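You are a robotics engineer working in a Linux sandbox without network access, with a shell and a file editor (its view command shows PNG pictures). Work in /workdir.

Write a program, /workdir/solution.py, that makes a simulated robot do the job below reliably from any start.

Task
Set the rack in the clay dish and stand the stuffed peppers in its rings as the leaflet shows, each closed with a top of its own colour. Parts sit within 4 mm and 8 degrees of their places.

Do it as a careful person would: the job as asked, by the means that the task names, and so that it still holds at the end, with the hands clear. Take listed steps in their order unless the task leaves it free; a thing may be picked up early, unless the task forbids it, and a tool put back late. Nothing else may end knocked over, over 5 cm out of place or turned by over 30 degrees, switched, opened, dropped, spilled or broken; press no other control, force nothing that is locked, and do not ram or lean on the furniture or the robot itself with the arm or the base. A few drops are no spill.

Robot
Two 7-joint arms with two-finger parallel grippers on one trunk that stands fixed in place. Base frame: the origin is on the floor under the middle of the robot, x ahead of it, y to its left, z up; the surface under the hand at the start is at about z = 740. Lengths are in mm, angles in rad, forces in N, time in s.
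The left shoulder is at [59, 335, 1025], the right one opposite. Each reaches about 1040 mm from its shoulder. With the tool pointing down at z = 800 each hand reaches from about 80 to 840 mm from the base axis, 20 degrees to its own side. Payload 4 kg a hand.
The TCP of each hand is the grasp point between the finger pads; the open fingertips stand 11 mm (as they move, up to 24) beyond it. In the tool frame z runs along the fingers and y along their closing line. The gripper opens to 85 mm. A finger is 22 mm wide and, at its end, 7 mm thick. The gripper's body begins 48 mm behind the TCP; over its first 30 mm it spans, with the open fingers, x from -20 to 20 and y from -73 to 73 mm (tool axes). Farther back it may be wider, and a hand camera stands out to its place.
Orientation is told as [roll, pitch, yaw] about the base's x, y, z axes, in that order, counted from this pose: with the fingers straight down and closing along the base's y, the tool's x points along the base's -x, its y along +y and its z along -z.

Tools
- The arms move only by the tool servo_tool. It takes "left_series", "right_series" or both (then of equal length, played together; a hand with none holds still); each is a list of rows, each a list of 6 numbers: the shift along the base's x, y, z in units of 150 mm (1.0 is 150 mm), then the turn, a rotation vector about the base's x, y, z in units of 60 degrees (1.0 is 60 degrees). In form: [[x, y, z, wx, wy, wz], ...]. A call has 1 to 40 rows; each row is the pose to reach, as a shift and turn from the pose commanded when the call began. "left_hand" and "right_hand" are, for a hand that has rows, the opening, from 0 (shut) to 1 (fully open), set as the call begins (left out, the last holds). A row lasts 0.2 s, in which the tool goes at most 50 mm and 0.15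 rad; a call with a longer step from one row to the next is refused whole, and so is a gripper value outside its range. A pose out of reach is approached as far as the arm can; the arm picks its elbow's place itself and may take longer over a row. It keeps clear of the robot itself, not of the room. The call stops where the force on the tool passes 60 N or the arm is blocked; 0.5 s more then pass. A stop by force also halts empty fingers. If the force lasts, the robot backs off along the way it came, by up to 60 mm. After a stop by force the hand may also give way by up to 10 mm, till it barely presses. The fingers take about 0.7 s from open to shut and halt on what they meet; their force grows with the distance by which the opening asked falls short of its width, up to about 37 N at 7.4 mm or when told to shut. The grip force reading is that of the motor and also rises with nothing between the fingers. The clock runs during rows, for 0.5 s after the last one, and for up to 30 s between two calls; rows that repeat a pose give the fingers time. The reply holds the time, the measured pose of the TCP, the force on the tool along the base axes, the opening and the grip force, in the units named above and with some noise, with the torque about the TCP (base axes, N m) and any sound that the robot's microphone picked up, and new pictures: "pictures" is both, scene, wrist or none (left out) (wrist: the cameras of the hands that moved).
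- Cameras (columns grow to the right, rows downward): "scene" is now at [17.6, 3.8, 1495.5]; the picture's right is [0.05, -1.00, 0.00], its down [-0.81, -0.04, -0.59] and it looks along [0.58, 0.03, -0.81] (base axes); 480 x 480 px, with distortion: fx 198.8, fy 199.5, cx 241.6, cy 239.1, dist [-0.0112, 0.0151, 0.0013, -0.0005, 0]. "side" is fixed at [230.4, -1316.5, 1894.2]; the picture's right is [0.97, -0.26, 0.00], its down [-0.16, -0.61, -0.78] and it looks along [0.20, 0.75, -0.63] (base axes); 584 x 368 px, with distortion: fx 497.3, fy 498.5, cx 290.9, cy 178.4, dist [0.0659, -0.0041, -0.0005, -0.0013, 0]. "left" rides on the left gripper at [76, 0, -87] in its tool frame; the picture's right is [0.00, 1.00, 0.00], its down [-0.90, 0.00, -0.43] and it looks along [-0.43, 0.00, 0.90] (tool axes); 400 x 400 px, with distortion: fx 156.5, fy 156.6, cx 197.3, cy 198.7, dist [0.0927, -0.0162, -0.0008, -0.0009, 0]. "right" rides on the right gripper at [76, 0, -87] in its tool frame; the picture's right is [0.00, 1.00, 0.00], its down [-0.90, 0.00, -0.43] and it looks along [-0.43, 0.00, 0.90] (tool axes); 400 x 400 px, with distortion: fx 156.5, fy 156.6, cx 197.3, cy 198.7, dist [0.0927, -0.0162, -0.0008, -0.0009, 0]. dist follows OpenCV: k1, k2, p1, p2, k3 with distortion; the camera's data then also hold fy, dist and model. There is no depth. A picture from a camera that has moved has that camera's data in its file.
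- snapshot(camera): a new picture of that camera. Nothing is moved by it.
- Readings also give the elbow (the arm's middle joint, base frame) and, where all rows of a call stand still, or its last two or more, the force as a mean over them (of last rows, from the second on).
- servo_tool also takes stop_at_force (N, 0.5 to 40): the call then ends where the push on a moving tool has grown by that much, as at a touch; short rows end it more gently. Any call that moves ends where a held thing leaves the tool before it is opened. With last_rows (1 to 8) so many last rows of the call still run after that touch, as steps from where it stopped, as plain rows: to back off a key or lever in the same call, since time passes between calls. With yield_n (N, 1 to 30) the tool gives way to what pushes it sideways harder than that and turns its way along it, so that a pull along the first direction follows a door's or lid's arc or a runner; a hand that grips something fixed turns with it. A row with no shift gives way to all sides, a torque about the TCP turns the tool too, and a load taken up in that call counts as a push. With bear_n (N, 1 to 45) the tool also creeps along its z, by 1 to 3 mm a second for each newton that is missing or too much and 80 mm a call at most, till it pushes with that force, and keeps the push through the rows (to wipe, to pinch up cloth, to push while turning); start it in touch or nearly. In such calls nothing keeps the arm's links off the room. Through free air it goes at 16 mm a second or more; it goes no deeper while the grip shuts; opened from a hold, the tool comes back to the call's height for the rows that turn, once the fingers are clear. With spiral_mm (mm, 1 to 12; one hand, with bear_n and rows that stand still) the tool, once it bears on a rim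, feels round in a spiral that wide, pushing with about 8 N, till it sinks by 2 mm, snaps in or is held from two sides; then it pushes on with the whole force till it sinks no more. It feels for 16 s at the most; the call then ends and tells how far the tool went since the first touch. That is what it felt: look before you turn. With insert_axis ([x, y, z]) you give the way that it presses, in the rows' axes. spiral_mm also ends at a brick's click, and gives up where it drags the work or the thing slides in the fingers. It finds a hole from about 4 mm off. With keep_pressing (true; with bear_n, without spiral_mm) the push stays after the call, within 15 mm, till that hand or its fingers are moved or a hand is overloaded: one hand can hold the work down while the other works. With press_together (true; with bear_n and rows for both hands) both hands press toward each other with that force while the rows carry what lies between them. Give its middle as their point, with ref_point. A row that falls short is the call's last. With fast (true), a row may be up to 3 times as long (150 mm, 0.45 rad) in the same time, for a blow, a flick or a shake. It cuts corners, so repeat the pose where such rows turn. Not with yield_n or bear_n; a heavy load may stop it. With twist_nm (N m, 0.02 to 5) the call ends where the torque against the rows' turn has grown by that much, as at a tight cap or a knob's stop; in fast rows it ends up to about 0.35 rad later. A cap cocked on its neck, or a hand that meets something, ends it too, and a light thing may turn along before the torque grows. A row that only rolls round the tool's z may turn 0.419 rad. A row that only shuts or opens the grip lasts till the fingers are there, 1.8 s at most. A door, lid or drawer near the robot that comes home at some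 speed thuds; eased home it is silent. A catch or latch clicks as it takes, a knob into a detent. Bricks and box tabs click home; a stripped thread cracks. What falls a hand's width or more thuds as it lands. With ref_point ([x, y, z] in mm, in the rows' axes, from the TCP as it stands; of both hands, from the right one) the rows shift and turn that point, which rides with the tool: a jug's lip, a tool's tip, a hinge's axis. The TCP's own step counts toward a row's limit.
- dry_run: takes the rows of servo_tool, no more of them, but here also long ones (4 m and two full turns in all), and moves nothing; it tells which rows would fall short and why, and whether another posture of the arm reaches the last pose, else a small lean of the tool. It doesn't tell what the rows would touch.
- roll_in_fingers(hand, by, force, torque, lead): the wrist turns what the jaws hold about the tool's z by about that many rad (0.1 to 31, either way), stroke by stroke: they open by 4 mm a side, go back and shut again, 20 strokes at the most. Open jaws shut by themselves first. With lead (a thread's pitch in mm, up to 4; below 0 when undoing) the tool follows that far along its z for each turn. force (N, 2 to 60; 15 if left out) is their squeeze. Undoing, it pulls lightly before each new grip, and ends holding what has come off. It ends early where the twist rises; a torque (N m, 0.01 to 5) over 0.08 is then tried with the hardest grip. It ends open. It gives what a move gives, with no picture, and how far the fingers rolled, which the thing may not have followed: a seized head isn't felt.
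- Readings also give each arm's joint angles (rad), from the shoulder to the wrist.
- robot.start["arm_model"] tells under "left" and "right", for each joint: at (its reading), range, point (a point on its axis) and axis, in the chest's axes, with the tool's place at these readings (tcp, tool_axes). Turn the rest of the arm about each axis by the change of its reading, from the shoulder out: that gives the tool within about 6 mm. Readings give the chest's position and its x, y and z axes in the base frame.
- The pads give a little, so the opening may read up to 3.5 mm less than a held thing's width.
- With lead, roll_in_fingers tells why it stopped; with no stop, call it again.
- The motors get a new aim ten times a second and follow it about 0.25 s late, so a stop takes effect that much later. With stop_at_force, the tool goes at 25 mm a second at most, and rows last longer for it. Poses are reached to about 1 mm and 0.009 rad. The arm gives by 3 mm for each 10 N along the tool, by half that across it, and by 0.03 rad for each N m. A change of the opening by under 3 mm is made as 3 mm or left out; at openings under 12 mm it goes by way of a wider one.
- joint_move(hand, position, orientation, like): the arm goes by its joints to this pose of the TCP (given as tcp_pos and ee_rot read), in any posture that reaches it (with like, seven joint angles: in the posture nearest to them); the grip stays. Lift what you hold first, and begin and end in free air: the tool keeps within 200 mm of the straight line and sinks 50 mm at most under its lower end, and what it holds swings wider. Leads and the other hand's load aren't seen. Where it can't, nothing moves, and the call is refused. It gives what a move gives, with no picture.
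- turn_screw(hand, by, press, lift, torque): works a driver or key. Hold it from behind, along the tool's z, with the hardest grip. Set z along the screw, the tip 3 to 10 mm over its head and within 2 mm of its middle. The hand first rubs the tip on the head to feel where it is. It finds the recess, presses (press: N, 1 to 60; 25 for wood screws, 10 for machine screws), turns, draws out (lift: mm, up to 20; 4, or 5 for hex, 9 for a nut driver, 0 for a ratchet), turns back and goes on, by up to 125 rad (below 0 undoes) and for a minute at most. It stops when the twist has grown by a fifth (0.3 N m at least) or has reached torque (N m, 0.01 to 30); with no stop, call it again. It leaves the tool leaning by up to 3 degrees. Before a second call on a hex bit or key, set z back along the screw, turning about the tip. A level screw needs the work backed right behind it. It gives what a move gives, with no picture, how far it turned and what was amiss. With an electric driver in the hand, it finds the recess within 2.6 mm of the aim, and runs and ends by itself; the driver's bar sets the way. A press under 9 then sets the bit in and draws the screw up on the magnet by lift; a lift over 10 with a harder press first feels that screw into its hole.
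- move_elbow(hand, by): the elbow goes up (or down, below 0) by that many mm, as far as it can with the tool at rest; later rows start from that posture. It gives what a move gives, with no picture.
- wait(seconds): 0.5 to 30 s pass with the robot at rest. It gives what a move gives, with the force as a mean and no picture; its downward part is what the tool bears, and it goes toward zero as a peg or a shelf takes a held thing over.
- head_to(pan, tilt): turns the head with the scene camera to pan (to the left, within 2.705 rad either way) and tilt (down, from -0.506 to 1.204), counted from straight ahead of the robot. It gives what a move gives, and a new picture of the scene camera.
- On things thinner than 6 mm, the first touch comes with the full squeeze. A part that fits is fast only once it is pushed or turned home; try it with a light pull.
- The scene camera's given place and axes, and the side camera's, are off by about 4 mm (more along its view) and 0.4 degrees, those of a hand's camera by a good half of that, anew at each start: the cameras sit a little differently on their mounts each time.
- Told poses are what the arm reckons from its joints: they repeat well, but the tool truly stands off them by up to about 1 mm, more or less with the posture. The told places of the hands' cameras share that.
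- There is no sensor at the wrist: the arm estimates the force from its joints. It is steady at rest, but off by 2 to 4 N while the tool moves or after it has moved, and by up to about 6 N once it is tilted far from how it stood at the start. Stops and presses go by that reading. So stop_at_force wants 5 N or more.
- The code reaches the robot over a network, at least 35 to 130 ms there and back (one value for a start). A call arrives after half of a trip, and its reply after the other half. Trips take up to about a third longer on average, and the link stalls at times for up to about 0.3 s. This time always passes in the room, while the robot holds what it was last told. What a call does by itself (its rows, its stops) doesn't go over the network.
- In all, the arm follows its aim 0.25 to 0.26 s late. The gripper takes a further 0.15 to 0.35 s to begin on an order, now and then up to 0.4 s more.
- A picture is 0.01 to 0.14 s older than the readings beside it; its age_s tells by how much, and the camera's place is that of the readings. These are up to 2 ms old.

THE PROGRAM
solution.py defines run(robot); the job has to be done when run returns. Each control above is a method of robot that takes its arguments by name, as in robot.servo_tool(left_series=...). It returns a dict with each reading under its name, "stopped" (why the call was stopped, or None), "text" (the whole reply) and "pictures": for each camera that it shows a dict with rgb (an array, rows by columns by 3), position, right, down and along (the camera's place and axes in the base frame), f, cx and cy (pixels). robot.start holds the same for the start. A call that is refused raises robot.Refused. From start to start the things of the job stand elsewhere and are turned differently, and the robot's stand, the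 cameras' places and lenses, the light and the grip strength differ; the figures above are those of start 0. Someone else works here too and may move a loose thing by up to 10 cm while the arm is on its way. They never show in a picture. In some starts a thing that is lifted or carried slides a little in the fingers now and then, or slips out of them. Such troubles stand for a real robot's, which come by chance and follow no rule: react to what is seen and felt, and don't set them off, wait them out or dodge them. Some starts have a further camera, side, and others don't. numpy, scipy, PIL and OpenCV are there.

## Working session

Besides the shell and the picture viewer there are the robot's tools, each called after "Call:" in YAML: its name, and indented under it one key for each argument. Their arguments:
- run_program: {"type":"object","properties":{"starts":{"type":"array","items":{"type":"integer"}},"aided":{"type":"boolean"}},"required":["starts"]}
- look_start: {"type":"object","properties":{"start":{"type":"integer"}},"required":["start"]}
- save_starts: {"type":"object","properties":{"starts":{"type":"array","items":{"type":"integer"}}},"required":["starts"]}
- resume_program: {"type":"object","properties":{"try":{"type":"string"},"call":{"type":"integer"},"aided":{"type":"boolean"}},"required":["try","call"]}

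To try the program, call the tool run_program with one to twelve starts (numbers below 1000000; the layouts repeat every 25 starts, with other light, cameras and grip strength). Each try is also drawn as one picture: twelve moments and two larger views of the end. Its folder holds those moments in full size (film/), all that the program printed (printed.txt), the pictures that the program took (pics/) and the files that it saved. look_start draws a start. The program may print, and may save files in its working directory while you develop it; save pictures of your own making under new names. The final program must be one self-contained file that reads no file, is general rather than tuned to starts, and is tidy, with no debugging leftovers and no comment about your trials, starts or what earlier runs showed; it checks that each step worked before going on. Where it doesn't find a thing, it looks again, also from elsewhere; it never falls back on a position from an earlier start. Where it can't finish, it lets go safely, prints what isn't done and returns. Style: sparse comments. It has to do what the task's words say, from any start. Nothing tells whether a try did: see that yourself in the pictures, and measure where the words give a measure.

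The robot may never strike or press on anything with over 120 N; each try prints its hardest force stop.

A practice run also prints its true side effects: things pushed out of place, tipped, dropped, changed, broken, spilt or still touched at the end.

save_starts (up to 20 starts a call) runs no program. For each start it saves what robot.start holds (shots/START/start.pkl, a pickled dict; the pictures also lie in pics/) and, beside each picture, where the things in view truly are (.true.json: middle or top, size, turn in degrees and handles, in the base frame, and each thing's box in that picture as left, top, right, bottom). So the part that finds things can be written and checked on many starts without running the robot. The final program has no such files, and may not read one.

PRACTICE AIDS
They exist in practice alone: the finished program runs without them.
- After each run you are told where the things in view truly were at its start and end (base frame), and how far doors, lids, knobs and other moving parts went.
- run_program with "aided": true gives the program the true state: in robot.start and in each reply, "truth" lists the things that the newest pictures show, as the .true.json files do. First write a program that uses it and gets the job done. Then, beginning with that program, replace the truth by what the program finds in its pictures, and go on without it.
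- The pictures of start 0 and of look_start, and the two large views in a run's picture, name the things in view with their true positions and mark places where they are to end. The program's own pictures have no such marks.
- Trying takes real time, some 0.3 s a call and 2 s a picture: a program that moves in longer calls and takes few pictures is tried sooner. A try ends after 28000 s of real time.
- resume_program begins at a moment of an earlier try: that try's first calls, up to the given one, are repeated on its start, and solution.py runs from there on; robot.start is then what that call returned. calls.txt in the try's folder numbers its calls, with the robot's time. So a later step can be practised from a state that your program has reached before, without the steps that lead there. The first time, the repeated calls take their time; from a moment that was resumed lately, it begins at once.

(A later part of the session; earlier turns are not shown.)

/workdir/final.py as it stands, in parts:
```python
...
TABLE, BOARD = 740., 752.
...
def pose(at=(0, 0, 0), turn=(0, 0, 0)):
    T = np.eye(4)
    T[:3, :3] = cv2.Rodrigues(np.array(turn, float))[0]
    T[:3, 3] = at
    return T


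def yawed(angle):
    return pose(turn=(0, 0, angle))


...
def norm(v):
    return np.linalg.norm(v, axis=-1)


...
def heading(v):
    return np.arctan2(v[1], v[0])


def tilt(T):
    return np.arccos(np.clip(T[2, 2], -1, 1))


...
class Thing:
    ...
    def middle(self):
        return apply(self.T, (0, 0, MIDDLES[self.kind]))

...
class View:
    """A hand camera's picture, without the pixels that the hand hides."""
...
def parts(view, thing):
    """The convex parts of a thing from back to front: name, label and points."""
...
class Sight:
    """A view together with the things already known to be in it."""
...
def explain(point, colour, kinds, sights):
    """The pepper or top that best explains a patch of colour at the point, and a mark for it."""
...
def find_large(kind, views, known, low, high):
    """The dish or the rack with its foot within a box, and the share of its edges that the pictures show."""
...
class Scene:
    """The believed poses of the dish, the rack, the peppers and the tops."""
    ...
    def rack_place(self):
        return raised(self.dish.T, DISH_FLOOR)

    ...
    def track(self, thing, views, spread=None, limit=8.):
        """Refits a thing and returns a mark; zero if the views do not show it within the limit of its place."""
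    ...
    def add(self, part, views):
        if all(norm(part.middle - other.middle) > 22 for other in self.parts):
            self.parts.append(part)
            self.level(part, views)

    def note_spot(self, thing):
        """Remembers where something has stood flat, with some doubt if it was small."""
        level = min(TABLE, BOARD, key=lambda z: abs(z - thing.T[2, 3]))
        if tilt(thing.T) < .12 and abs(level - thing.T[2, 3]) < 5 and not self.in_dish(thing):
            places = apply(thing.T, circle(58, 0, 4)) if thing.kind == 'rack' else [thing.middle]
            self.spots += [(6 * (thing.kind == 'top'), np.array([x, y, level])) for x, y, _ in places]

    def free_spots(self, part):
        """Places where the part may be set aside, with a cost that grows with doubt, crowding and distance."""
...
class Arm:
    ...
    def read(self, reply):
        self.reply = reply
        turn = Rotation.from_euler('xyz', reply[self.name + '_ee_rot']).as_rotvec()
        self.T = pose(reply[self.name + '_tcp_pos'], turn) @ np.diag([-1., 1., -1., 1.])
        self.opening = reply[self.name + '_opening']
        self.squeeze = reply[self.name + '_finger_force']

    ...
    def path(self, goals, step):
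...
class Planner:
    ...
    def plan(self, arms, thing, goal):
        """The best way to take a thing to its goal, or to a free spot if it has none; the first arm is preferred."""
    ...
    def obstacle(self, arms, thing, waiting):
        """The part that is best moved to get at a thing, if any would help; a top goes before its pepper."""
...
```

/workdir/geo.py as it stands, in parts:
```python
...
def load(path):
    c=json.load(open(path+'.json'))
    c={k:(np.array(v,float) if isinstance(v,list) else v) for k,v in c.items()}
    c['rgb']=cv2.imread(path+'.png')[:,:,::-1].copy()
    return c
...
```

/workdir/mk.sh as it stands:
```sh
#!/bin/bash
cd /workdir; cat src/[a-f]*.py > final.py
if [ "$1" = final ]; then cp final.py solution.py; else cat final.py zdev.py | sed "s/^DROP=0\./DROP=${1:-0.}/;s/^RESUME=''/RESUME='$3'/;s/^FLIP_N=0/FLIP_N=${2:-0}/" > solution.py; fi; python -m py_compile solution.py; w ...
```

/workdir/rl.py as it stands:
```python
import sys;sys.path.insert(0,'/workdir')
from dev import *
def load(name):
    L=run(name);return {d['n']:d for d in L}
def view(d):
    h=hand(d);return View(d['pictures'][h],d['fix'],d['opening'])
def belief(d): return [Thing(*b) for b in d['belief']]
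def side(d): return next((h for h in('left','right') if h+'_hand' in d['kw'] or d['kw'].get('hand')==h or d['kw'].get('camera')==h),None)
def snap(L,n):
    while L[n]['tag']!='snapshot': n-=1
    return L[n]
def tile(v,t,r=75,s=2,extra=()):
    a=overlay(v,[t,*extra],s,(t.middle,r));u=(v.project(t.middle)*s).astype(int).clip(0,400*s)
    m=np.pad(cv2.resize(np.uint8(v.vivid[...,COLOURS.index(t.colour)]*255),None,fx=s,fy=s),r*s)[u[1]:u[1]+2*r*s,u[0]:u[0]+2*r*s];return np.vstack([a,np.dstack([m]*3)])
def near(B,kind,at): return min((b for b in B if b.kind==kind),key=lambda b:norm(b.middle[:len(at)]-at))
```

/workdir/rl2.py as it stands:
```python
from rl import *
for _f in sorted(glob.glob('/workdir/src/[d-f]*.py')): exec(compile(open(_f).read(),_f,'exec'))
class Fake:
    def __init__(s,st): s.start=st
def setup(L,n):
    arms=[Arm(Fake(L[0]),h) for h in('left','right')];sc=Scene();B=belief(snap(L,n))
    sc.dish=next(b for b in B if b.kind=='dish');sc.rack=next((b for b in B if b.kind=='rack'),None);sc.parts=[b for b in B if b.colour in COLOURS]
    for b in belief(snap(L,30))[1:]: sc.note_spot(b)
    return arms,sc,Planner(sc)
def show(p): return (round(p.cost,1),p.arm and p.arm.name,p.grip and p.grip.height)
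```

Call:
run_program:
  starts: [12,13,14,15,16,17]

```text
start 12: the program ran to its end; ended at 760 s after 498 calls; force stops 0; side effects: none; picture: runs/039_start12/film.png
truly, at the start (base frame, mm): clay dish middle [701.0, 31.0, 772.0], turned 79.0 degrees; pepper rack middle [733.0, 313.0, 790.0], turned -90.0 degrees; stuffed yellow pepper middle [653.0, -262.0, 782.0], turned -152.0 degrees; yellow pepper top middle [475.0, 281.0, 757.0], turned 115.0 degrees; stuffed red pepper middle [839.0, -364.0, 782.0], turned 156.0 degrees; red pepper top middle [491.0, -293.0, 757.0], turned -127.0 degrees; stuffed red pepper middle [758.0, -354.0, 782.0], turned -176.0 degrees; red pepper top middle [590.0, 422.0, 769.0], turned -34.0 degrees; stuffed green pepper middle [725.0, -175.0, 782.0], turned 21.0 degrees; green pepper top middle [573.0, -409.0, 762.0], turned -35.0 degrees; stuffed green pepper middle [674.0, -377.0, 782.0], turned 95.0 degrees; green pepper top middle [471.0, -181.0, 757.0], turned -162.0 degrees; stuffed green pepper middle [725.0, -260.0, 782.0], turned 95.0 degrees; green pepper top middle [492.0, 355.0, 757.0], turned -42.0 degrees; stuffed green pepper middle [807.0, -260.0, 782.0], turned 132.0 degrees; green pepper top middle [648.0, -181.0, 769.0], turned 50.0 degrees
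truly, at the end (base frame, mm): clay dish middle [701.0, 31.0, 772.0], turned 79.0 degrees; pepper rack middle [703.0, 30.0, 797.0], turned -102.0 degrees; stuffed yellow pepper middle [703.0, 30.0, 789.0], turned -74.0 degrees; yellow pepper top middle [702.0, 30.0, 830.0], turned -167.0 degrees; stuffed red pepper middle [689.0, -38.0, 789.0], turned -122.0 degrees; red pepper top middle [690.0, -38.0, 830.0], turned -27.0 degrees; stuffed red pepper middle [716.0, 98.0, 789.0], turned -156.0 degrees; red pepper top middle [715.0, 98.0, 830.0], turned -3.0 degrees; stuffed green pepper middle [651.0, 75.0, 789.0], turned 40.0 degrees; green pepper top middle [754.0, -15.0, 830.0], turned 45.0 degrees; stuffed green pepper middle [767.0, 53.0, 789.0], turned -177.0 degrees; green pepper top middle [636.0, 8.0, 830.0], turned -63.0 degrees; stuffed green pepper middle [638.0, 9.0, 789.0], turned 132.0 degrees; green pepper top middle [766.0, 52.0, 830.0], turned -145.0 degrees; stuffed green pepper middle [754.0, -15.0, 789.0], turned 134.0 degrees; green pepper top middle [651.0, 76.0, 830.0], turned 116.0 degrees

start 13: the program ran to its end; ended at 710 s after 481 calls; force stops 0; side effects: none; picture: runs/039_start13/film.png
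truly, at the start (base frame, mm): clay dish middle [650.0, 175.0, 772.0], turned -90.0 degrees; pepper rack middle [733.0, 463.0, 790.0], turned -90.0 degrees; stuffed yellow pepper middle [643.0, -110.0, 782.0], turned -90.0 degrees; yellow pepper top middle [501.0, 444.0, 760.0], turned 125.0 degrees; stuffed red pepper middle [643.0, -25.0, 782.0], turned -53.0 degrees; red pepper top middle [555.0, -254.0, 763.0], turned -18.0 degrees; stuffed red pepper middle [752.0, -207.0, 782.0], turned -127.0 degrees; red pepper top middle [497.0, 554.0, 757.0], turned 64.0 degrees; stuffed green pepper middle [725.0, -25.0, 782.0], turned 21.0 degrees; green pepper top middle [499.0, -33.0, 757.0], turned -22.0 degrees; stuffed green pepper middle [643.0, -195.0, 782.0], turned 58.0 degrees; green pepper top middle [480.0, 64.0, 757.0], turned -4.0 degrees; stuffed green pepper middle [725.0, -110.0, 782.0], turned 95.0 degrees; green pepper top middle [579.0, 464.0, 769.0], turned 145.0 degrees; stuffed green pepper middle [826.0, -116.0, 782.0], turned 22.0 degrees; green pepper top middle [807.0, 32.0, 769.0], turned 89.0 degrees
truly, at the end (base frame, mm): clay dish middle [650.0, 175.0, 772.0], turned -90.0 degrees; pepper rack middle [651.0, 175.0, 797.0], turned -90.0 degrees; stuffed yellow pepper middle [650.0, 175.0, 789.0], turned -31.0 degrees; yellow pepper top middle [649.0, 175.0, 830.0], turned 4.0 degrees; stuffed red pepper middle [650.0, 243.0, 789.0], turned 71.0 degrees; red pepper top middle [649.0, 108.0, 830.0], turned 90.0 degrees; stuffed red pepper middle [650.0, 107.0, 789.0], turned -171.0 degrees; red pepper top middle [649.0, 245.0, 830.0], turned 27.0 degrees; stuffed green pepper middle [592.0, 208.0, 789.0], turned 79.0 degrees; green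 pepper top middle [590.0, 143.0, 830.0], turned 56.0 degrees; stuffed green pepper middle [709.0, 210.0, 789.0], turned 130.0 degrees; green pepper top middle [591.0, 210.0, 830.0], turned 65.0 degrees; stuffed green pepper middle [592.0, 143.0, 789.0], turned 171.0 degrees; green pepper top middle [707.0, 211.0, 830.0], turned 157.0 degrees; stuffed green pepper middle [710.0, 142.0, 789.0], turned 30.0 degrees; green pepper top middle [709.0, 144.0, 830.0], turned 114.0 degrees

start 14: the program ran to its end; ended at 809 s after 525 calls; force stops 0; side effects: none; picture: runs/039_start14/film.png
truly, at the start (base frame, mm): clay dish middle [650.0, 75.0, 772.0], turned -90.0 degrees; pepper rack middle [733.0, 363.0, 790.0], turned -90.0 degrees; stuffed yellow pepper middle [824.0, -312.0, 782.0], turned 52.0 degrees; yellow pepper top middle [491.0, 343.0, 757.0], turned -86.0 degrees; stuffed red pepper middle [651.0, -99.0, 782.0], turned -88.0 degrees; red pepper top middle [505.0, -303.0, 763.0], turned 20.0 degrees; stuffed red pepper middle [725.0, -295.0, 782.0], turned -16.0 degrees; red pepper top middle [572.0, 288.0, 769.0], turned -101.0 degrees; stuffed green pepper middle [725.0, -125.0, 782.0], turned 21.0 degrees; green pepper top middle [478.0, -147.0, 757.0], turned 169.0 degrees; stuffed green pepper middle [643.0, -295.0, 782.0], turned 58.0 degrees; green pepper top middle [468.0, -35.0, 757.0], turned 139.0 degrees; stuffed green pepper middle [725.0, -210.0, 782.0], turned 95.0 degrees; green pepper top middle [565.0, 374.0, 769.0], turned -5.0 degrees; stuffed green pepper middle [643.0, -189.0, 782.0], turned -54.0 degrees; green pepper top middle [807.0, -125.0, 769.0], turned -132.0 degrees
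truly, at the end (base frame, mm): clay dish middle [650.0, 75.0, 772.0], turned -90.0 degrees; pepper rack middle [650.0, 76.0, 797.0], turned -90.0 degrees; stuffed yellow pepper middle [650.0, 76.0, 789.0], turned 76.0 degrees; yellow pepper top middle [649.0, 75.0, 830.0], turned -42.0 degrees; stuffed red pepper middle [649.0, 145.0, 789.0], turned -130.0 degrees; red pepper top middle [649.0, 7.0, 830.0], turned -68.0 degrees; stuffed red pepper middle [649.0, 7.0, 789.0], turned 57.0 degrees; red pepper top middle [649.0, 143.0, 830.0], turned -62.0 degrees; stuffed green pepper middle [591.0, 110.0, 789.0], turned 22.0 degrees; green pepper top middle [591.0, 41.0, 830.0], turned 86.0 degrees; stuffed green pepper middle [708.0, 109.0, 789.0], turned 131.0 degrees; green pepper top middle [589.0, 111.0, 830.0], turned -137.0 degrees; stuffed green pepper middle [708.0, 42.0, 789.0], turned 120.0 degrees; green pepper top middle [708.0, 109.0, 830.0], turned 43.0 degrees; stuffed green pepper middle [590.0, 41.0, 789.0], turned 17.0 degrees; green pepper top middle [708.0, 42.0, 830.0], turned -158.0 degrees
Looking again: the red pepper has moved.

start 15: the program ran to its end; ended at 774 s after 502 calls; force stops 0; side effects: none; picture: runs/039_start15/film.png
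truly, at the start (base frame, mm): clay dish middle [650.0, 25.0, 772.0], turned -90.0 degrees; pepper rack middle [733.0, 313.0, 790.0], turned -90.0 degrees; stuffed yellow pepper middle [643.0, -260.0, 782.0], turned -90.0 degrees; yellow pepper top middle [577.0, 251.0, 769.0], turned -59.0 degrees; stuffed red pepper middle [643.0, -175.0, 782.0], turned -53.0 degrees; red pepper top middle [506.0, -402.0, 760.0], turned 39.0 degrees; stuffed red pepper middle [832.0, -365.0, 782.0], turned -30.0 degrees; red pepper top middle [499.0, 288.0, 760.0], turned -130.0 degrees; stuffed green pepper middle [725.0, -175.0, 782.0], turned 21.0 degrees; green pepper top middle [547.0, -312.0, 769.0], turned 62.0 degrees; stuffed green pepper middle [643.0, -345.0, 782.0], turned 58.0 degrees; green pepper top middle [475.0, -266.0, 757.0], turned -122.0 degrees; stuffed green pepper middle [721.0, -382.0, 782.0], turned 159.0 degrees; green pepper top middle [541.0, 387.0, 769.0], turned -41.0 degrees; stuffed green pepper middle [845.0, -254.0, 782.0], turned 101.0 degrees; green pepper top middle [738.0, -262.0, 769.0], turned -146.0 degrees
truly, at the end (base frame, mm): clay dish middle [650.0, 25.0, 772.0], turned -90.0 degrees; pepper rack middle [649.0, 25.0, 797.0], turned -90.0 degrees; stuffed yellow pepper middle [649.0, 25.0, 789.0], turned -116.0 degrees; yellow pepper top middle [649.0, 25.0, 830.0], turned -127.0 degrees; stuffed red pepper middle [648.0, 94.0, 789.0], turned -32.0 degrees; red pepper top middle [649.0, -44.0, 830.0], turned -173.0 degrees; stuffed red pepper middle [648.0, -44.0, 789.0], turned 64.0 degrees; red pepper top middle [649.0, 95.0, 830.0], turned -22.0 degrees; stuffed green pepper middle [590.0, 59.0, 789.0], turned 27.0 degrees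; green pepper top middle [708.0, 60.0, 830.0], turned 22.0 degrees; stuffed green pepper middle [591.0, -9.0, 789.0], turned 23.0 degrees; green pepper top middle [589.0, -8.0, 830.0], turned 2.0 degrees; stuffed green pepper middle [708.0, 59.0, 789.0], turned 166.0 degrees; green pepper top middle [591.0, 59.0, 830.0], turned -74.0 degrees; stuffed green pepper middle [708.0, -10.0, 789.0], turned 117.0 degrees; green pepper top middle [707.0, -10.0, 830.0], turned -106.0 degrees

start 16: the program ran to its end; ended at 727 s after 492 calls; force stops 0; side effects: none; picture: runs/039_start16/film.png
truly, at the start (base frame, mm): clay dish middle [650.0, 75.0, 772.0], turned -90.0 degrees; pepper rack middle [733.0, 363.0, 790.0], turned -90.0 degrees; stuffed yellow pepper middle [643.0, -210.0, 782.0], turned -90.0 degrees; yellow pepper top middle [491.0, 355.0, 757.0], turned -123.0 degrees; stuffed red pepper middle [643.0, -125.0, 782.0], turned -53.0 degrees; red pepper top middle [470.0, -68.0, 757.0], turned 170.0 degrees; stuffed red pepper middle [725.0, -295.0, 782.0], turned -16.0 degrees; red pepper top middle [568.0, 308.0, 769.0], turned 13.0 degrees; stuffed green pepper middle [725.0, -125.0, 782.0], turned 21.0 degrees; green pepper top middle [498.0, 98.0, 760.0], turned -145.0 degrees; stuffed green pepper middle [643.0, -295.0, 782.0], turned 58.0 degrees; green pepper top middle [502.0, -316.0, 762.0], turned -10.0 degrees; stuffed green pepper middle [725.0, -210.0, 782.0], turned 95.0 degrees; green pepper top middle [496.0, 429.0, 757.0], turned -123.0 degrees; stuffed green pepper middle [843.0, -301.0, 782.0], turned 99.0 degrees; green pepper top middle [806.0, -181.0, 769.0], turned -144.0 degrees
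truly, at the end (base frame, mm): clay dish middle [650.0, 75.0, 772.0], turned -90.0 degrees; pepper rack middle [651.0, 74.0, 797.0], turned -90.0 degrees; stuffed yellow pepper middle [651.0, 74.0, 789.0], turned -114.0 degrees; yellow pepper top middle [650.0, 74.0, 830.0], turned -57.0 degrees; stuffed red pepper middle [651.0, 144.0, 789.0], turned 66.0 degrees; red pepper top middle [650.0, 7.0, 830.0], turned -161.0 degrees; stuffed red pepper middle [650.0, 7.0, 789.0], turned 56.0 degrees; red pepper top middle [651.0, 144.0, 830.0], turned 57.0 degrees; stuffed green pepper middle [592.0, 109.0, 789.0], turned 11.0 degrees; green pepper top middle [593.0, 110.0, 830.0], turned -169.0 degrees; stuffed green pepper middle [710.0, 40.0, 789.0], turned 9.0 degrees; green pepper top middle [710.0, 39.0, 830.0], turned -122.0 degrees; stuffed green pepper middle [593.0, 40.0, 789.0], turned 59.0 degrees; green pepper top middle [709.0, 108.0, 830.0], turned -62.0 degrees; stuffed green pepper middle [709.0, 108.0, 789.0], turned 120.0 degrees; green pepper top middle [591.0, 41.0, 830.0], turned -118.0 degrees

start 17: the program ran to its end; ended at 1644 s after 993 calls; force stops 0; side effects: none; picture: runs/039_start17/film.png
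truly, at the start (base frame, mm): clay dish middle [700.0, 75.0, 772.0], turned -90.0 degrees; pepper rack middle [783.0, 363.0, 790.0], turned -90.0 degrees; stuffed yellow pepper middle [693.0, -210.0, 782.0], turned -90.0 degrees; yellow pepper top middle [552.0, 402.0, 760.0], turned -94.0 degrees; stuffed red pepper middle [698.0, -96.0, 782.0], turned 86.0 degrees; red pepper top middle [624.0, -360.0, 761.0], turned 175.0 degrees; stuffed red pepper middle [775.0, -295.0, 782.0], turned -16.0 degrees; red pepper top middle [586.0, 302.0, 769.0], turned 54.0 degrees; stuffed green pepper middle [775.0, -125.0, 782.0], turned 21.0 degrees; green pepper top middle [520.0, -185.0, 757.0], turned 169.0 degrees; stuffed green pepper middle [693.0, -295.0, 782.0], turned 58.0 degrees; green pepper top middle [539.0, -255.0, 757.0], turned -54.0 degrees; stuffed green pepper middle [766.0, -214.0, 782.0], turned -135.0 degrees; green pepper top middle [627.0, 435.0, 769.0], turned 175.0 degrees; stuffed green pepper middle [877.0, -317.0, 782.0], turned -94.0 degrees; green pepper top middle [857.0, -125.0, 769.0], turned -132.0 degrees
truly, at the end (base frame, mm): clay dish middle [700.0, 75.0, 772.0], turned -90.0 degrees; pepper rack middle [700.0, 76.0, 797.0], turned -90.0 degrees; stuffed yellow pepper middle [701.0, 75.0, 789.0], turned -125.0 degrees; yellow pepper top middle [700.0, 75.0, 830.0], turned 121.0 degrees; stuffed red pepper middle [699.0, 145.0, 789.0], turned 94.0 degrees; red pepper top middle [700.0, 6.0, 830.0], turned -88.0 degrees; stuffed red pepper middle [700.0, 8.0, 789.0], turned 94.0 degrees; red pepper top middle [700.0, 143.0, 830.0], turned 84.0 degrees; stuffed green pepper middle [641.0, 40.0, 789.0], turned -63.0 degrees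; green pepper top middle [641.0, 40.0, 830.0], turned 105.0 degrees; stuffed green pepper middle [642.0, 108.0, 789.0], turned 29.0 degrees; green pepper top middle [759.0, 41.0, 830.0], turned 43.0 degrees; stuffed green pepper middle [759.0, 108.0, 789.0], turned -134.0 degrees; green pepper top middle [759.0, 109.0, 830.0], turned -152.0 degrees; stuffed green pepper middle [759.0, 42.0, 789.0], turned -70.0 degrees; green pepper top middle [641.0, 108.0, 830.0], turned -135.0 degrees
Looking again: the wire rack is not in the fingers.
Looking again: the yellow pepper is not in the fingers.
Looking again: the green pepper could not be gripped where it lay.
Looking again: the green pepper could not be gripped where it lay.
Looking again: the green pepper could not be gripped where it lay.
Looking again: the green pepper could not be gripped where it lay.
Looking again: the green pepper could not be gripped where it lay.
Looking again: the green pepper could not be gripped where it lay.
Looking again: the green pepper could not be gripped where it lay.
```

```bash
cd /workdir; cat > fin.py <<'E'
"""stdin lines: start dish x y yaw | rack x y yaw | 7 peppers x y (Y R R G G G G) | 7 tops x y"""
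import sys,numpy as np
N=np.linalg.norm
for ln in sys.stdin:
    if not ln.strip(): continue
    a,r,p,t=[np.array(s.split(),float) for s in ln.split('|')];p=p.reshape(7,2);t=t.reshape(7,2);d=a[1:]
    def places(o): return [np.array([o[:2]+(0 if b is None else 68.4*np.array([np.cos(np.radians(o[2]+b)),np.sin(np.radians(o[2]+b))])) for b in B]) for B in([None],[0,180],[60,120,240,300])]
    G=[slice(0,1),slice(1,3),slice(3,7)]
    def worst(x,P): return max(N(x[g][:,None]-q,axis=2).min(0).max() for g,q in zip(G,P))
    print(int(a[0]),'rack %.1f mm %.0f deg'%(N(r[:2]-d[:2]),abs((r[2]-d[2]+90)%180-90)),'pepper-ring %.1f pepper-dish %.1f top-pepper %.1f top-dish %.1f'%(worst(p,places(r)),worst(p,places(d)),worst(t,[p[g] for g in G]),worst(t,places(d))))
E
python fin.py <<'E' | tee -a fin.txt
12 701 31 79|703 30 -102|703 30 689 -38 716 98 651 75 767 53 638 9 754 -15|702 30 690 -38 715 98 754 -15 636 8 766 52 651 76
13 650 175 -90|651 175 -90|650 175 650 243 650 107 592 208 709 210 592 143 710 142|649 175 649 108 649 245 590 143 591 210 707 211 709 144
14 650 75 -90|650 76 -90|650 76 649 145 649 7 591 110 708 109 708 42 590 41|649 75 649 7 649 143 591 41 589 111 708 109 708 42
15 650 25 -90|649 25 -90|649 25 648 94 648 -44 590 59 591 -9 708 59 708 -10|649 25 649 -44 649 95 708 60 589 -8 591 59 707 -10
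16 650 75 -90|651 74 -90|651 74 651 144 650 7 592 109 710 40 593 40 709 108|650 74 650 7 651 144 593 110 710 39 709 108 591 41
17 700 75 -90|700 76 -90|701 75 699 145 700 8 641 40 642 108 759 108 759 42|700 75 700 6 700 143 641 40 759 41 759 109 641 108
E
```

```text
12 rack 2.2 mm 1 deg pepper-ring 2.1 pepper-dish 2.2 top-pepper 2.2 top-dish 2.8
13 rack 1.0 mm 0 deg pepper-ring 2.2 pepper-dish 2.5 top-pepper 2.2 top-dish 3.2
14 rack 1.0 mm 0 deg pepper-ring 1.7 pepper-dish 1.9 top-pepper 2.2 top-dish 2.5
15 rack 1.0 mm 0 deg pepper-ring 1.3 pepper-dish 2.1 top-pepper 2.2 top-dish 2.4
16 rack 1.4 mm 0 deg pepper-ring 1.7 pepper-dish 2.4 top-pepper 2.2 top-dish 2.4
17 rack 1.0 mm 0 deg pepper-ring 2.5 pepper-dish 1.9 top-pepper 2.2 top-dish 1.2
```

View /workdir/runs/039_start17/film.png

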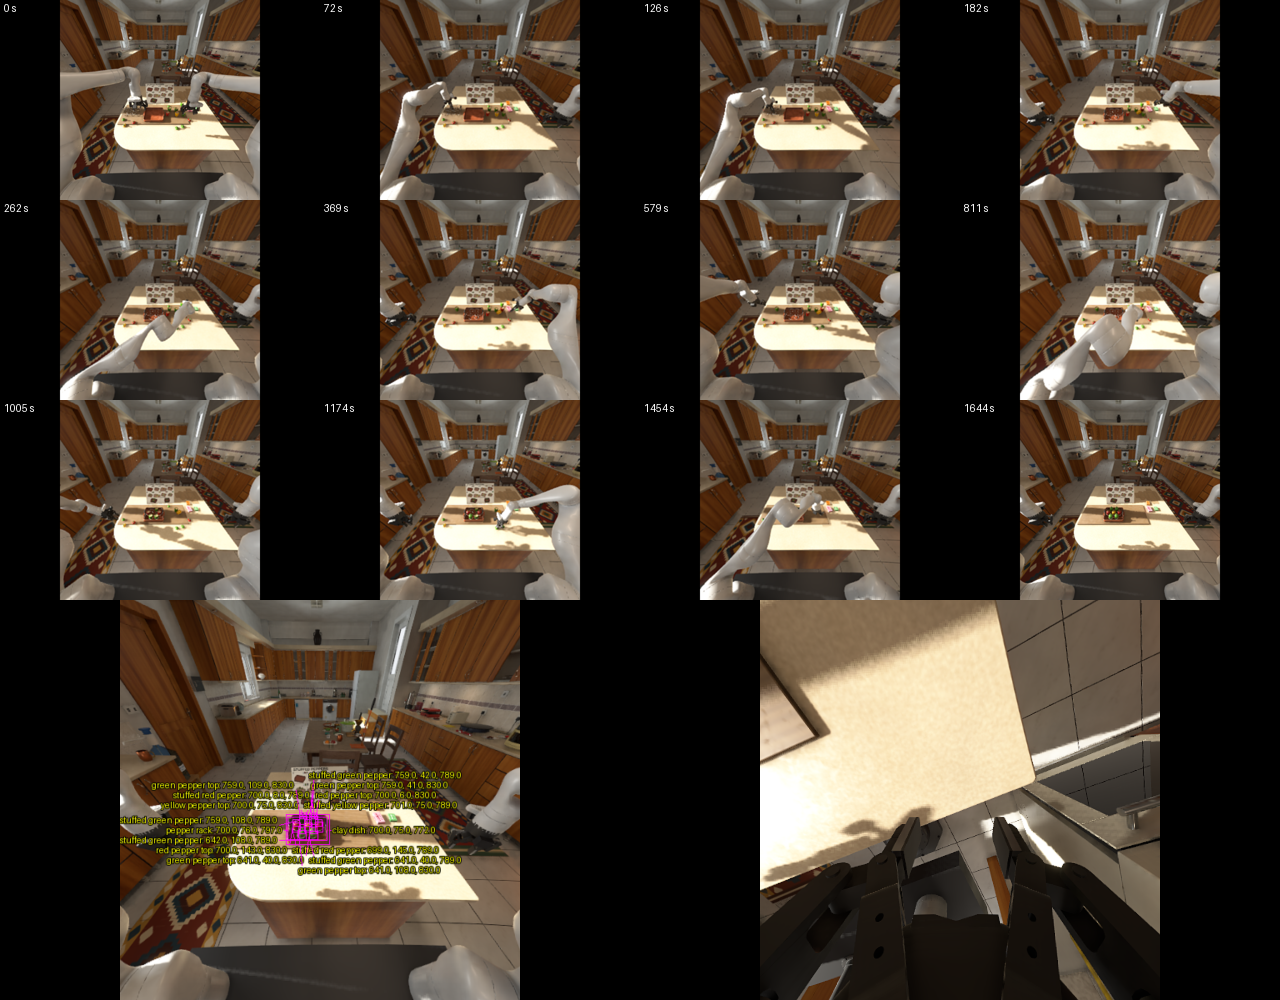

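```bash
cd /workdir && ./mk.sh 0.
```

```text
1730 solution.py
```

Call:
run_program:
  starts: [17]
  aided: true

```text
start 17: the program ran to its end; ended at 728 s after 488 calls; force stops 0; side effects: none; picture: runs/040_start17/film.png
truly, at the start (base frame, mm): clay dish middle [700.0, 75.0, 772.0], turned -90.0 degrees; pepper rack middle [783.0, 363.0, 790.0], turned -90.0 degrees; stuffed yellow pepper middle [693.0, -210.0, 782.0], turned -90.0 degrees; yellow pepper top middle [552.0, 402.0, 760.0], turned -94.0 degrees; stuffed red pepper middle [698.0, -96.0, 782.0], turned 86.0 degrees; red pepper top middle [624.0, -360.0, 761.0], turned 175.0 degrees; stuffed red pepper middle [775.0, -295.0, 782.0], turned -16.0 degrees; red pepper top middle [586.0, 302.0, 769.0], turned 54.0 degrees; stuffed green pepper middle [775.0, -125.0, 782.0], turned 21.0 degrees; green pepper top middle [520.0, -185.0, 757.0], turned 169.0 degrees; stuffed green pepper middle [693.0, -295.0, 782.0], turned 58.0 degrees; green pepper top middle [539.0, -255.0, 757.0], turned -54.0 degrees; stuffed green pepper middle [766.0, -214.0, 782.0], turned -135.0 degrees; green pepper top middle [627.0, 435.0, 769.0], turned 175.0 degrees; stuffed green pepper middle [877.0, -317.0, 782.0], turned -94.0 degrees; green pepper top middle [857.0, -125.0, 769.0], turned -132.0 degrees
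truly, at the end (base frame, mm): clay dish middle [700.0, 75.0, 772.0], turned -90.0 degrees; pepper rack middle [701.0, 75.0, 797.0], turned -90.0 degrees; stuffed yellow pepper middle [701.0, 77.0, 789.0], turned -101.0 degrees; yellow pepper top middle [700.0, 77.0, 830.0], turned 95.0 degrees; stuffed red pepper middle [700.0, 145.0, 789.0], turned 94.0 degrees; red pepper top middle [701.0, 6.0, 830.0], turned -85.0 degrees; stuffed red pepper middle [700.0, 6.0, 789.0], turned 64.0 degrees; red pepper top middle [701.0, 144.0, 830.0], turned 84.0 degrees; stuffed green pepper middle [642.0, 110.0, 789.0], turned 22.0 degrees; green pepper top middle [642.0, 41.0, 830.0], turned 107.0 degrees; stuffed green pepper middle [761.0, 41.0, 789.0], turned 122.0 degrees; green pepper top middle [760.0, 42.0, 830.0], turned 47.0 degrees; stuffed green pepper middle [643.0, 41.0, 789.0], turned -112.0 degrees; green pepper top middle [758.0, 110.0, 830.0], turned -156.0 degrees; stuffed green pepper middle [759.0, 110.0, 789.0], turned -67.0 degrees; green pepper top middle [642.0, 109.0, 830.0], turned -125.0 degrees
```

```bash
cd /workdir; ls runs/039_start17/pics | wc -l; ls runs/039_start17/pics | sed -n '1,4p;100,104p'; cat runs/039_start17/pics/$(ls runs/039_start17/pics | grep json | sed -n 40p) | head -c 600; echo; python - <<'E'
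import json,glob,numpy as np
C=[l.split() for l in open('runs/039_start17/calls.txt') if l[0].isdigit()]
S=[c for c in C if c[-1]=='snapshot'];F=sorted(glob.glob('runs/039_start17/pics/*.json'));print(len(S),len(F),F[:6])
E
```

```text
622
000_left.json
000_left.png
000_right.json
000_right.png
1047_left.png
1049_left.json
1049_left.png
1051_left.json
1051_left.png
{"position": [560.4, 553.1, 931.4], "right": [-0.8566, -0.5159, 0.0138], "down": [-0.4873, 0.7997, -0.3508], "along": [0.1699, -0.3072, -0.9364], "f": 156.5, "cx": 197.3, "cy": 198.7, "fy": 156.6, "dist": [0.0927, -0.0162, -0.0008, -0.0009, 0], "model": "radial", "age_s": 0.02}
307 311 ['runs/039_start17/pics/000_left.json', 'runs/039_start17/pics/000_right.json', 'runs/039_start17/pics/000_scene.json', 'runs/039_start17/pics/000_side.json', 'runs/039_start17/pics/006_right.json', 'runs/039_start17/pics/008_right.json']
```

```bash
cd /workdir && python - <<'E'
import json,glob,numpy as np,os
C=[l.split() for l in open('runs/039_start17/calls.txt') if l[0].isdigit()]
S=[c for c in C if c[-1]=='snapshot'];F=sorted((f for f in glob.glob('runs/039_start17/pics/*.json') if '000_' not in f),key=lambda f:int(os.path.basename(f).split('_')[0]))
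s=''
for c,f in zip(S,F):
    if 95<int(c[0])<560:
        j=json.load(open(f));s+=f"{c[0]}:{os.path.basename(f).split('_')[0]}{os.path.basename(f).split('_')[1][0]}({j['position'][0]:.0f},{j['position'][1]:.0f},{j['position'][2]:.0f}) "
print(s)
E
```

```text
97:116r(518,-259,1095) 99:118r(672,-200,1113) 101:121r(651,-400,1113) 103:123r(652,-7,1027) 105:125r(616,126,1027) 108:129l(516,262,1094) 110:131l(670,202,1110) 112:133l(650,401,1110) 114:135l(748,163,1025) 116:138l(601,78,1024) 120:142r(732,-381,960) 124:147r(664,-121,958) 128:152r(630,-177,953) 132:156r(696,-428,953) 137:162l(679,-287,984) 139:164l(679,-287,920) 142:168l(680,-287,992) 150:177l(776,321,1011) 153:180l(707,440,975) 158:185l(705,175,975) 163:191r(735,-385,953) 167:195r(665,-122,953) 171:200r(702,-97,953) 175:204r(769,-347,953) 178:208r(517,-260,1096) 180:210r(672,-199,1112) 182:212r(652,-400,1113) 184:214r(653,-6,1027) 186:216r(617,125,1027) 189:219l(516,261,1094) 191:222l(671,201,1111) 193:224l(649,403,1110) 195:226l(749,162,1024) 197:228l(602,77,1025) 201:233r(736,-383,953) 205:237r(664,-120,953) 209:242r(702,-95,952) 213:246r(769,-347,953) 216:249r(517,-259,1095) 218:251r(672,-199,1112) 220:254r(652,-398,1112) 222:256r(653,-8,1027) 224:258r(617,126,1027) 227:261l(516,263,1093) 229:263l(670,202,1111) 231:265l(650,401,1111) 233:267l(749,162,1025) 235:270l(601,78,1025) 239:274r(736,-384,953) 243:278r(665,-120,953) 247:283r(702,-95,952) 251:287r(769,-347,953) 254:290r(518,-260,1095) 256:292r(672,-199,1113) 258:294r(652,-400,1112) 260:296r(653,-7,1026) 262:299r(616,126,1027) 265:302l(517,263,1094) 267:304l(669,202,1111) 269:306l(650,400,1111) 271:308l(749,163,1026) 273:310l(603,78,1024) 277:315r(736,-384,953) 281:319r(666,-121,953) 285:323r(702,-96,953) 289:328r(769,-346,953) 292:331r(518,-258,1095) 294:333r(672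,-198,1112) 296:335r(652,-398,1112) 298:337r(653,-9,1027) 300:339r(617,127,1027) 303:342l(517,263,1093) 305:344l(670,203,1111) 307:347l(650,401,1110) 309:349l(749,163,1025) 311:351l(601,78,1026) 315:355r(736,-384,953) 319:359r(665,-120,953) 323:364r(702,-94,953) 327:368r(770,-346,953) 330:371r(517,-259,1095) 332:373r(672,-198,1113) 334:375r(652,-399,1113) 336:377r(653,-6,1027) 338:379r(617,127,1027) 341:382l(517,263,1093) 343:385l(670,202,1111) 345:387l(649,401,1111) 347:389l(749,163,1024) 349:391l(603,78,1025) 353:395r(736,-384,953) 357:399r(666,-120,953) 361:404r(702,-95,954) 365:408r(770,-347,953) 368:411r(518,-258,1096) 370:413r(673,-198,1112) 372:415r(651,-399,1112) 374:417r(653,-6,1026) 376:419r(617,127,1027) 379:422l(517,263,1093) 381:424l(671,201,1110) 383:426l(650,401,1110) 385:429l(750,161,1025) 387:431l(602,77,1025) 391:435r(736,-383,953) 395:439r(665,-120,953) 399:443r(702,-95,952) 403:448r(769,-346,953) 406:451r(518,-258,1095) 408:453r(672,-199,1113) 410:455r(651,-399,1112) 412:457r(652,-8,1026) 414:459r(616,126,1027) 417:462l(517,262,1093) 419:464l(671,201,1111) 421:466l(650,400,1111) 423:468l(749,163,1026) 425:470l(602,78,1024) 428:474l(547,-94,974) 432:478l(778,39,975) 437:483r(708,-73,986) 439:485r(709,-74,921) 442:488r(708,-74,1019) 444:490r(685,99,1022) 451:497r(705,171,1018) 454:500r(712,-178,952) 459:506r(712,-410,952) 462:509r(817,-308,980) 464:511r(817,-308,916) 467:514r(817,-308,990) 470:517r(700,-22,1016) 477:524r(700,51,1013) 480:527l(707,441,975) 485:532l(704,176,975) 489:537l(824,310,979) 491:539l(824,310,913) 494:542l(824,310,1011) 496:544l(611,105,1016) 503:551l(685,125,1011) 506:554l(778,30,975) 510:558l(625,-124,975) 514:562l(779,-123,986) 516:564l(779,-123,921) 519:567l(779,-122,1018) 522:570l(642,113,1026) 529:578l(644,36,1021) 533:582r(815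,-434,952) 537:586r(816,-200,952) 540:589r(903,-315,985) 542:591r(903,-314,920) 545:594r(903,-314,993) 548:597r(719,19,1022) 555:604r(784,57,1018) 558:608l(588,475,975) 
```

```bash
cd /workdir && python - <<'E'
import cv2,numpy as np
ims=[]
for n in ['191_right','195_right','200_right','204_right','185_left','500_right']:
    im=cv2.resize(cv2.imread(f'runs/039_start17/pics/{n}.png')[:290],None,fx=1.25,fy=1.25);cv2.putText(im,n,(5,20),0,.7,(255,255,255),2);ims.append(im)
cv2.imwrite('pics/a.png',np.vstack([np.hstack(ims[k:k+3]) for k in (0,3)]))
E
```

```text
(no output)
```

View /workdir/pics/a.png

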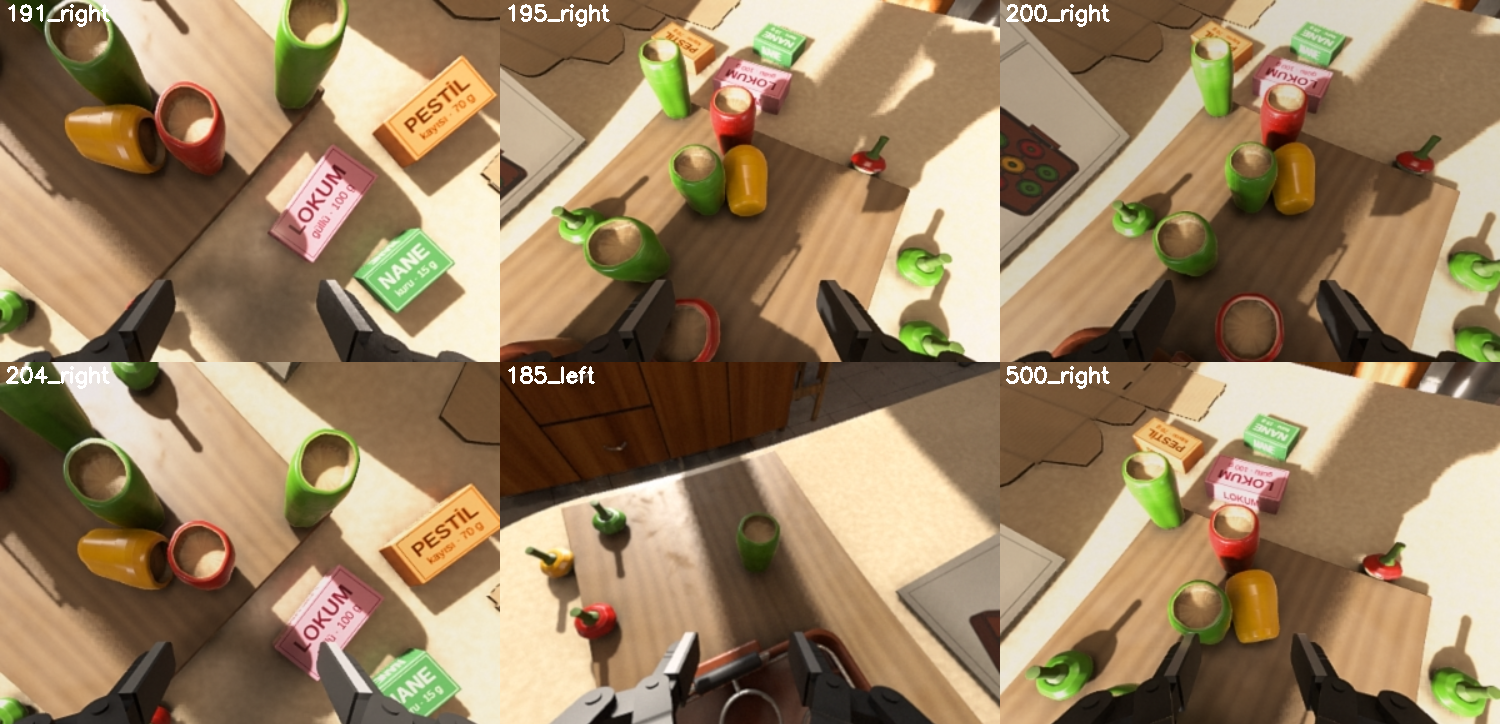

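```bash
cd /workdir; cat > t17.py <<'E'
from rl2 import *
import json,time
L=load('040_start17');arms=[Arm(Fake(L[0]),h) for h in('left','right')];sc=Scene();B=belief(snap(L,30));pl=Planner(sc)
sc.dish=B[0];sc.rack=B[1];sc.parts=B[2:];sc.note_spot(sc.rack);sc.rack.T=sc.rack_place()
fix=[d['fix'] for d in L.values() if d['tag']=='snapshot' and 'right' in d['pictures']][-1]
def V(n):
    p=json.load(open(f'runs/039_start17/pics/{n}_right.json'));p['rgb']=cv2.imread(f'runs/039_start17/pics/{n}_right.png')[...,::-1];return View(p,fix,85)
views=[V(n) for n in(191,195,200,204)]
y=next(p for p in sc.parts if str(p)=='yellow pepper');sc.note_spot(y);sc.parts.remove(y)
g=near(sc.parts,'pepper',(693,-295));sc.note_spot(g);g.T=pose(sc.spots[0][1])
g.T=pose(min((s for _,s in sc.spots),key=lambda s:norm(s[:2]-(783,305))))
for p in sc.parts:
    if p.kind=='pepper' and p.middle[1]<-150: sc.track(p,views,limit=15)
m,y=explain(np.array([725,-230,775.]),'yellow',['pepper'],[Sight(v,sc.things) for v in views]);sc.parts.append(y)
if __name__=='__main__':
    print(m,y.middle,y.T[:3,2]);print('spots',[(round(c,1),s) for c,s in sc.free_spots(y)])
    for p in sc.parts:
        if norm(p.middle-y.middle)<130:
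            t=time.time();k={'yellow':0,'red':1,'green':3}[p.colour]
            print(p,p.middle,'aside',show(pl.plan(arms,p,None)),'goal',show(pl.plan(arms,p,partial(sc.pepper_place,k))),[np.int32(s[:2]).tolist() for c,s in sc.free_spots(p)],round(time.time()-t,1))
    t=time.time();o=pl.obstacle(arms,y,());print('obstacle',o,o and o.middle,time.time()-t)
E
python t17.py
```

```text
0.7560781958984157 [ 731.48 -238.91  782.82] [-0.34  0.54 -0.77]
spots [(np.float64(3.4), array([783.68, 422.54, 752.  ])), (np.float64(3.8), array([ 695.25, -294.14,  752.  ])), (np.float64(4.1), array([ 695.28, -210.5 ,  752.  ])), (np.float64(4.8), array([725.61, 364.6 , 752.  ]))]
green pepper [ 777.01 -124.13  784.  ] aside (np.float64(4.1), 'left', 47) goal (np.float64(1.1), 'right', 47) [[783, 422], [725, 364], [841, 364], [695, -294]] 0.6
green pepper [ 768.03 -214.04  784.  ] aside (np.float64(6.5), 'right', 47) goal (np.float64(1.1), 'right', 47) [[783, 422], [725, 364], [841, 364], [695, -294]] 0.7
red pepper [ 776.76 -294.22  784.  ] aside (np.float64(6.4), 'right', 47) goal (np.float64(1.8), 'right', 47) [[783, 422], [725, 364], [841, 364], [695, -294]] 0.7
yellow pepper [ 731.48 -238.91  782.82] aside (np.float64(56.7), 'right', 35) goal (inf, None, None) [[783, 422], [695, -294], [695, -210], [725, 364]] 1.6
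obstacle green pepper [ 768.03 -214.04  784.  ] 8.511287927627563
```

```bash
cd /workdir && python - <<'E'
from t17 import *
import glob,os
def V2(f):
    p=json.load(open(f));p['rgb']=cv2.imread(f[:-4]+'png')[...,::-1];h=f[:-5].split('_')[-1]
    return View(p,[d['fix'] for d in L.values() if d['tag']=='snapshot' and h in d['pictures']][-1],85)
F=sorted((f for f in glob.glob('runs/039_start17/pics/*.json') if '000_' not in f),key=lambda f:int(os.path.basename(f).split('_')[0]))
print([os.path.basename(f)[:-5] for f in F[8:30]])
s,r=find_large('rack',[V2(f) for f in F[14:22]],[],(400,-450,TABLE),(950,650,BOARD+30));print(s,r.middle,tilt(r.T))
r.T=pose((*r.middle[:2],BOARD))@yawed(heading(r.T[:3,0]));sc.note_spot(r)
for p in sc.parts:
    if p.kind=='pepper' and norm(p.middle-y.middle)<100:
        print(p,p.middle,'aside',show(pl.plan(arms,p,None)),[np.int32(s[:2]).tolist() for c,s in sc.free_spots(p)])
E
```

```text
['025_left', '028_left', '030_left', '034_left', '036_left', '043_left', '045_left', '047_left', '051_right', '053_right', '056_right', '060_left', '063_left', '065_left', '067_left', '070_left', '073_left', '076_left', '079_left', '083_left', '091_left', '093_left']
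0.8399820341377684 [783.55 366.48 775.53] 0.006184451322376748
green pepper [ 768.03 -214.04  784.  ] aside (inf, None, None) [[783, 422], [781, 424], [841, 368], [725, 364]]
red pepper [ 776.76 -294.22  784.  ] aside (inf, None, None) [[783, 422], [781, 424], [841, 368], [725, 364]]
yellow pepper [ 731.48 -238.91  782.82] aside (np.float64(56.7), 'right', 35) [[783, 422], [781, 424], [695, -294], [695, -210]]
```

```bash
cd /workdir; cat > lyingfits.py <<'E'
import glob,re,os
CASES=[]
for r in sorted(glob.glob('/workdir/runs/0[1-9]*')):
    if not os.path.exists(r+'/log.txt'): continue
    for n,res,c,k,x,y,z,t,e,tt in re.findall(r'\[(\d+)\] measure (\w+) (\w+) (pepper|top) at \[ *(\S+)\. +(\S+)\. +(\S+)\.\] tilt (\d+) err \[(.*?)\] true tilt (\d+)',open(r+'/log.txt').read()):
        e=[float(v) for v in e.split()]
        if int(tt)>50 and sum(v*v for v in e)<30**2: CASES.append((os.path.basename(r),int(n),res,c,k,int(t),int(tt),e,os.path.exists(r+'/log.pkl')))
if __name__=='__main__':
    for k in('pepper','top'):
        C=[c for c in CASES if c[4]==k and c[0]>'020'];B=[c for c in C if abs(c[5]-c[6])>15 or c[2]=='FAIL'];print(k,len(C),len(B))
        seen=set()
        for c in B:
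            if (c[0],c[6]) not in seen: print('  ',c)
            seen.add((c[0],c[6]))
E
python lyingfits.py
```

```text
pepper 114 2
   ('024_start57', 479, 'True', 'red', 'pepper', 105, 87, [-1.0, -0.8, -1.1], False)
   ('036_start250', 352, 'True', 'green', 'pepper', 137, 83, [-2.8, -3.9, 16.1], True)
top 231 0
```

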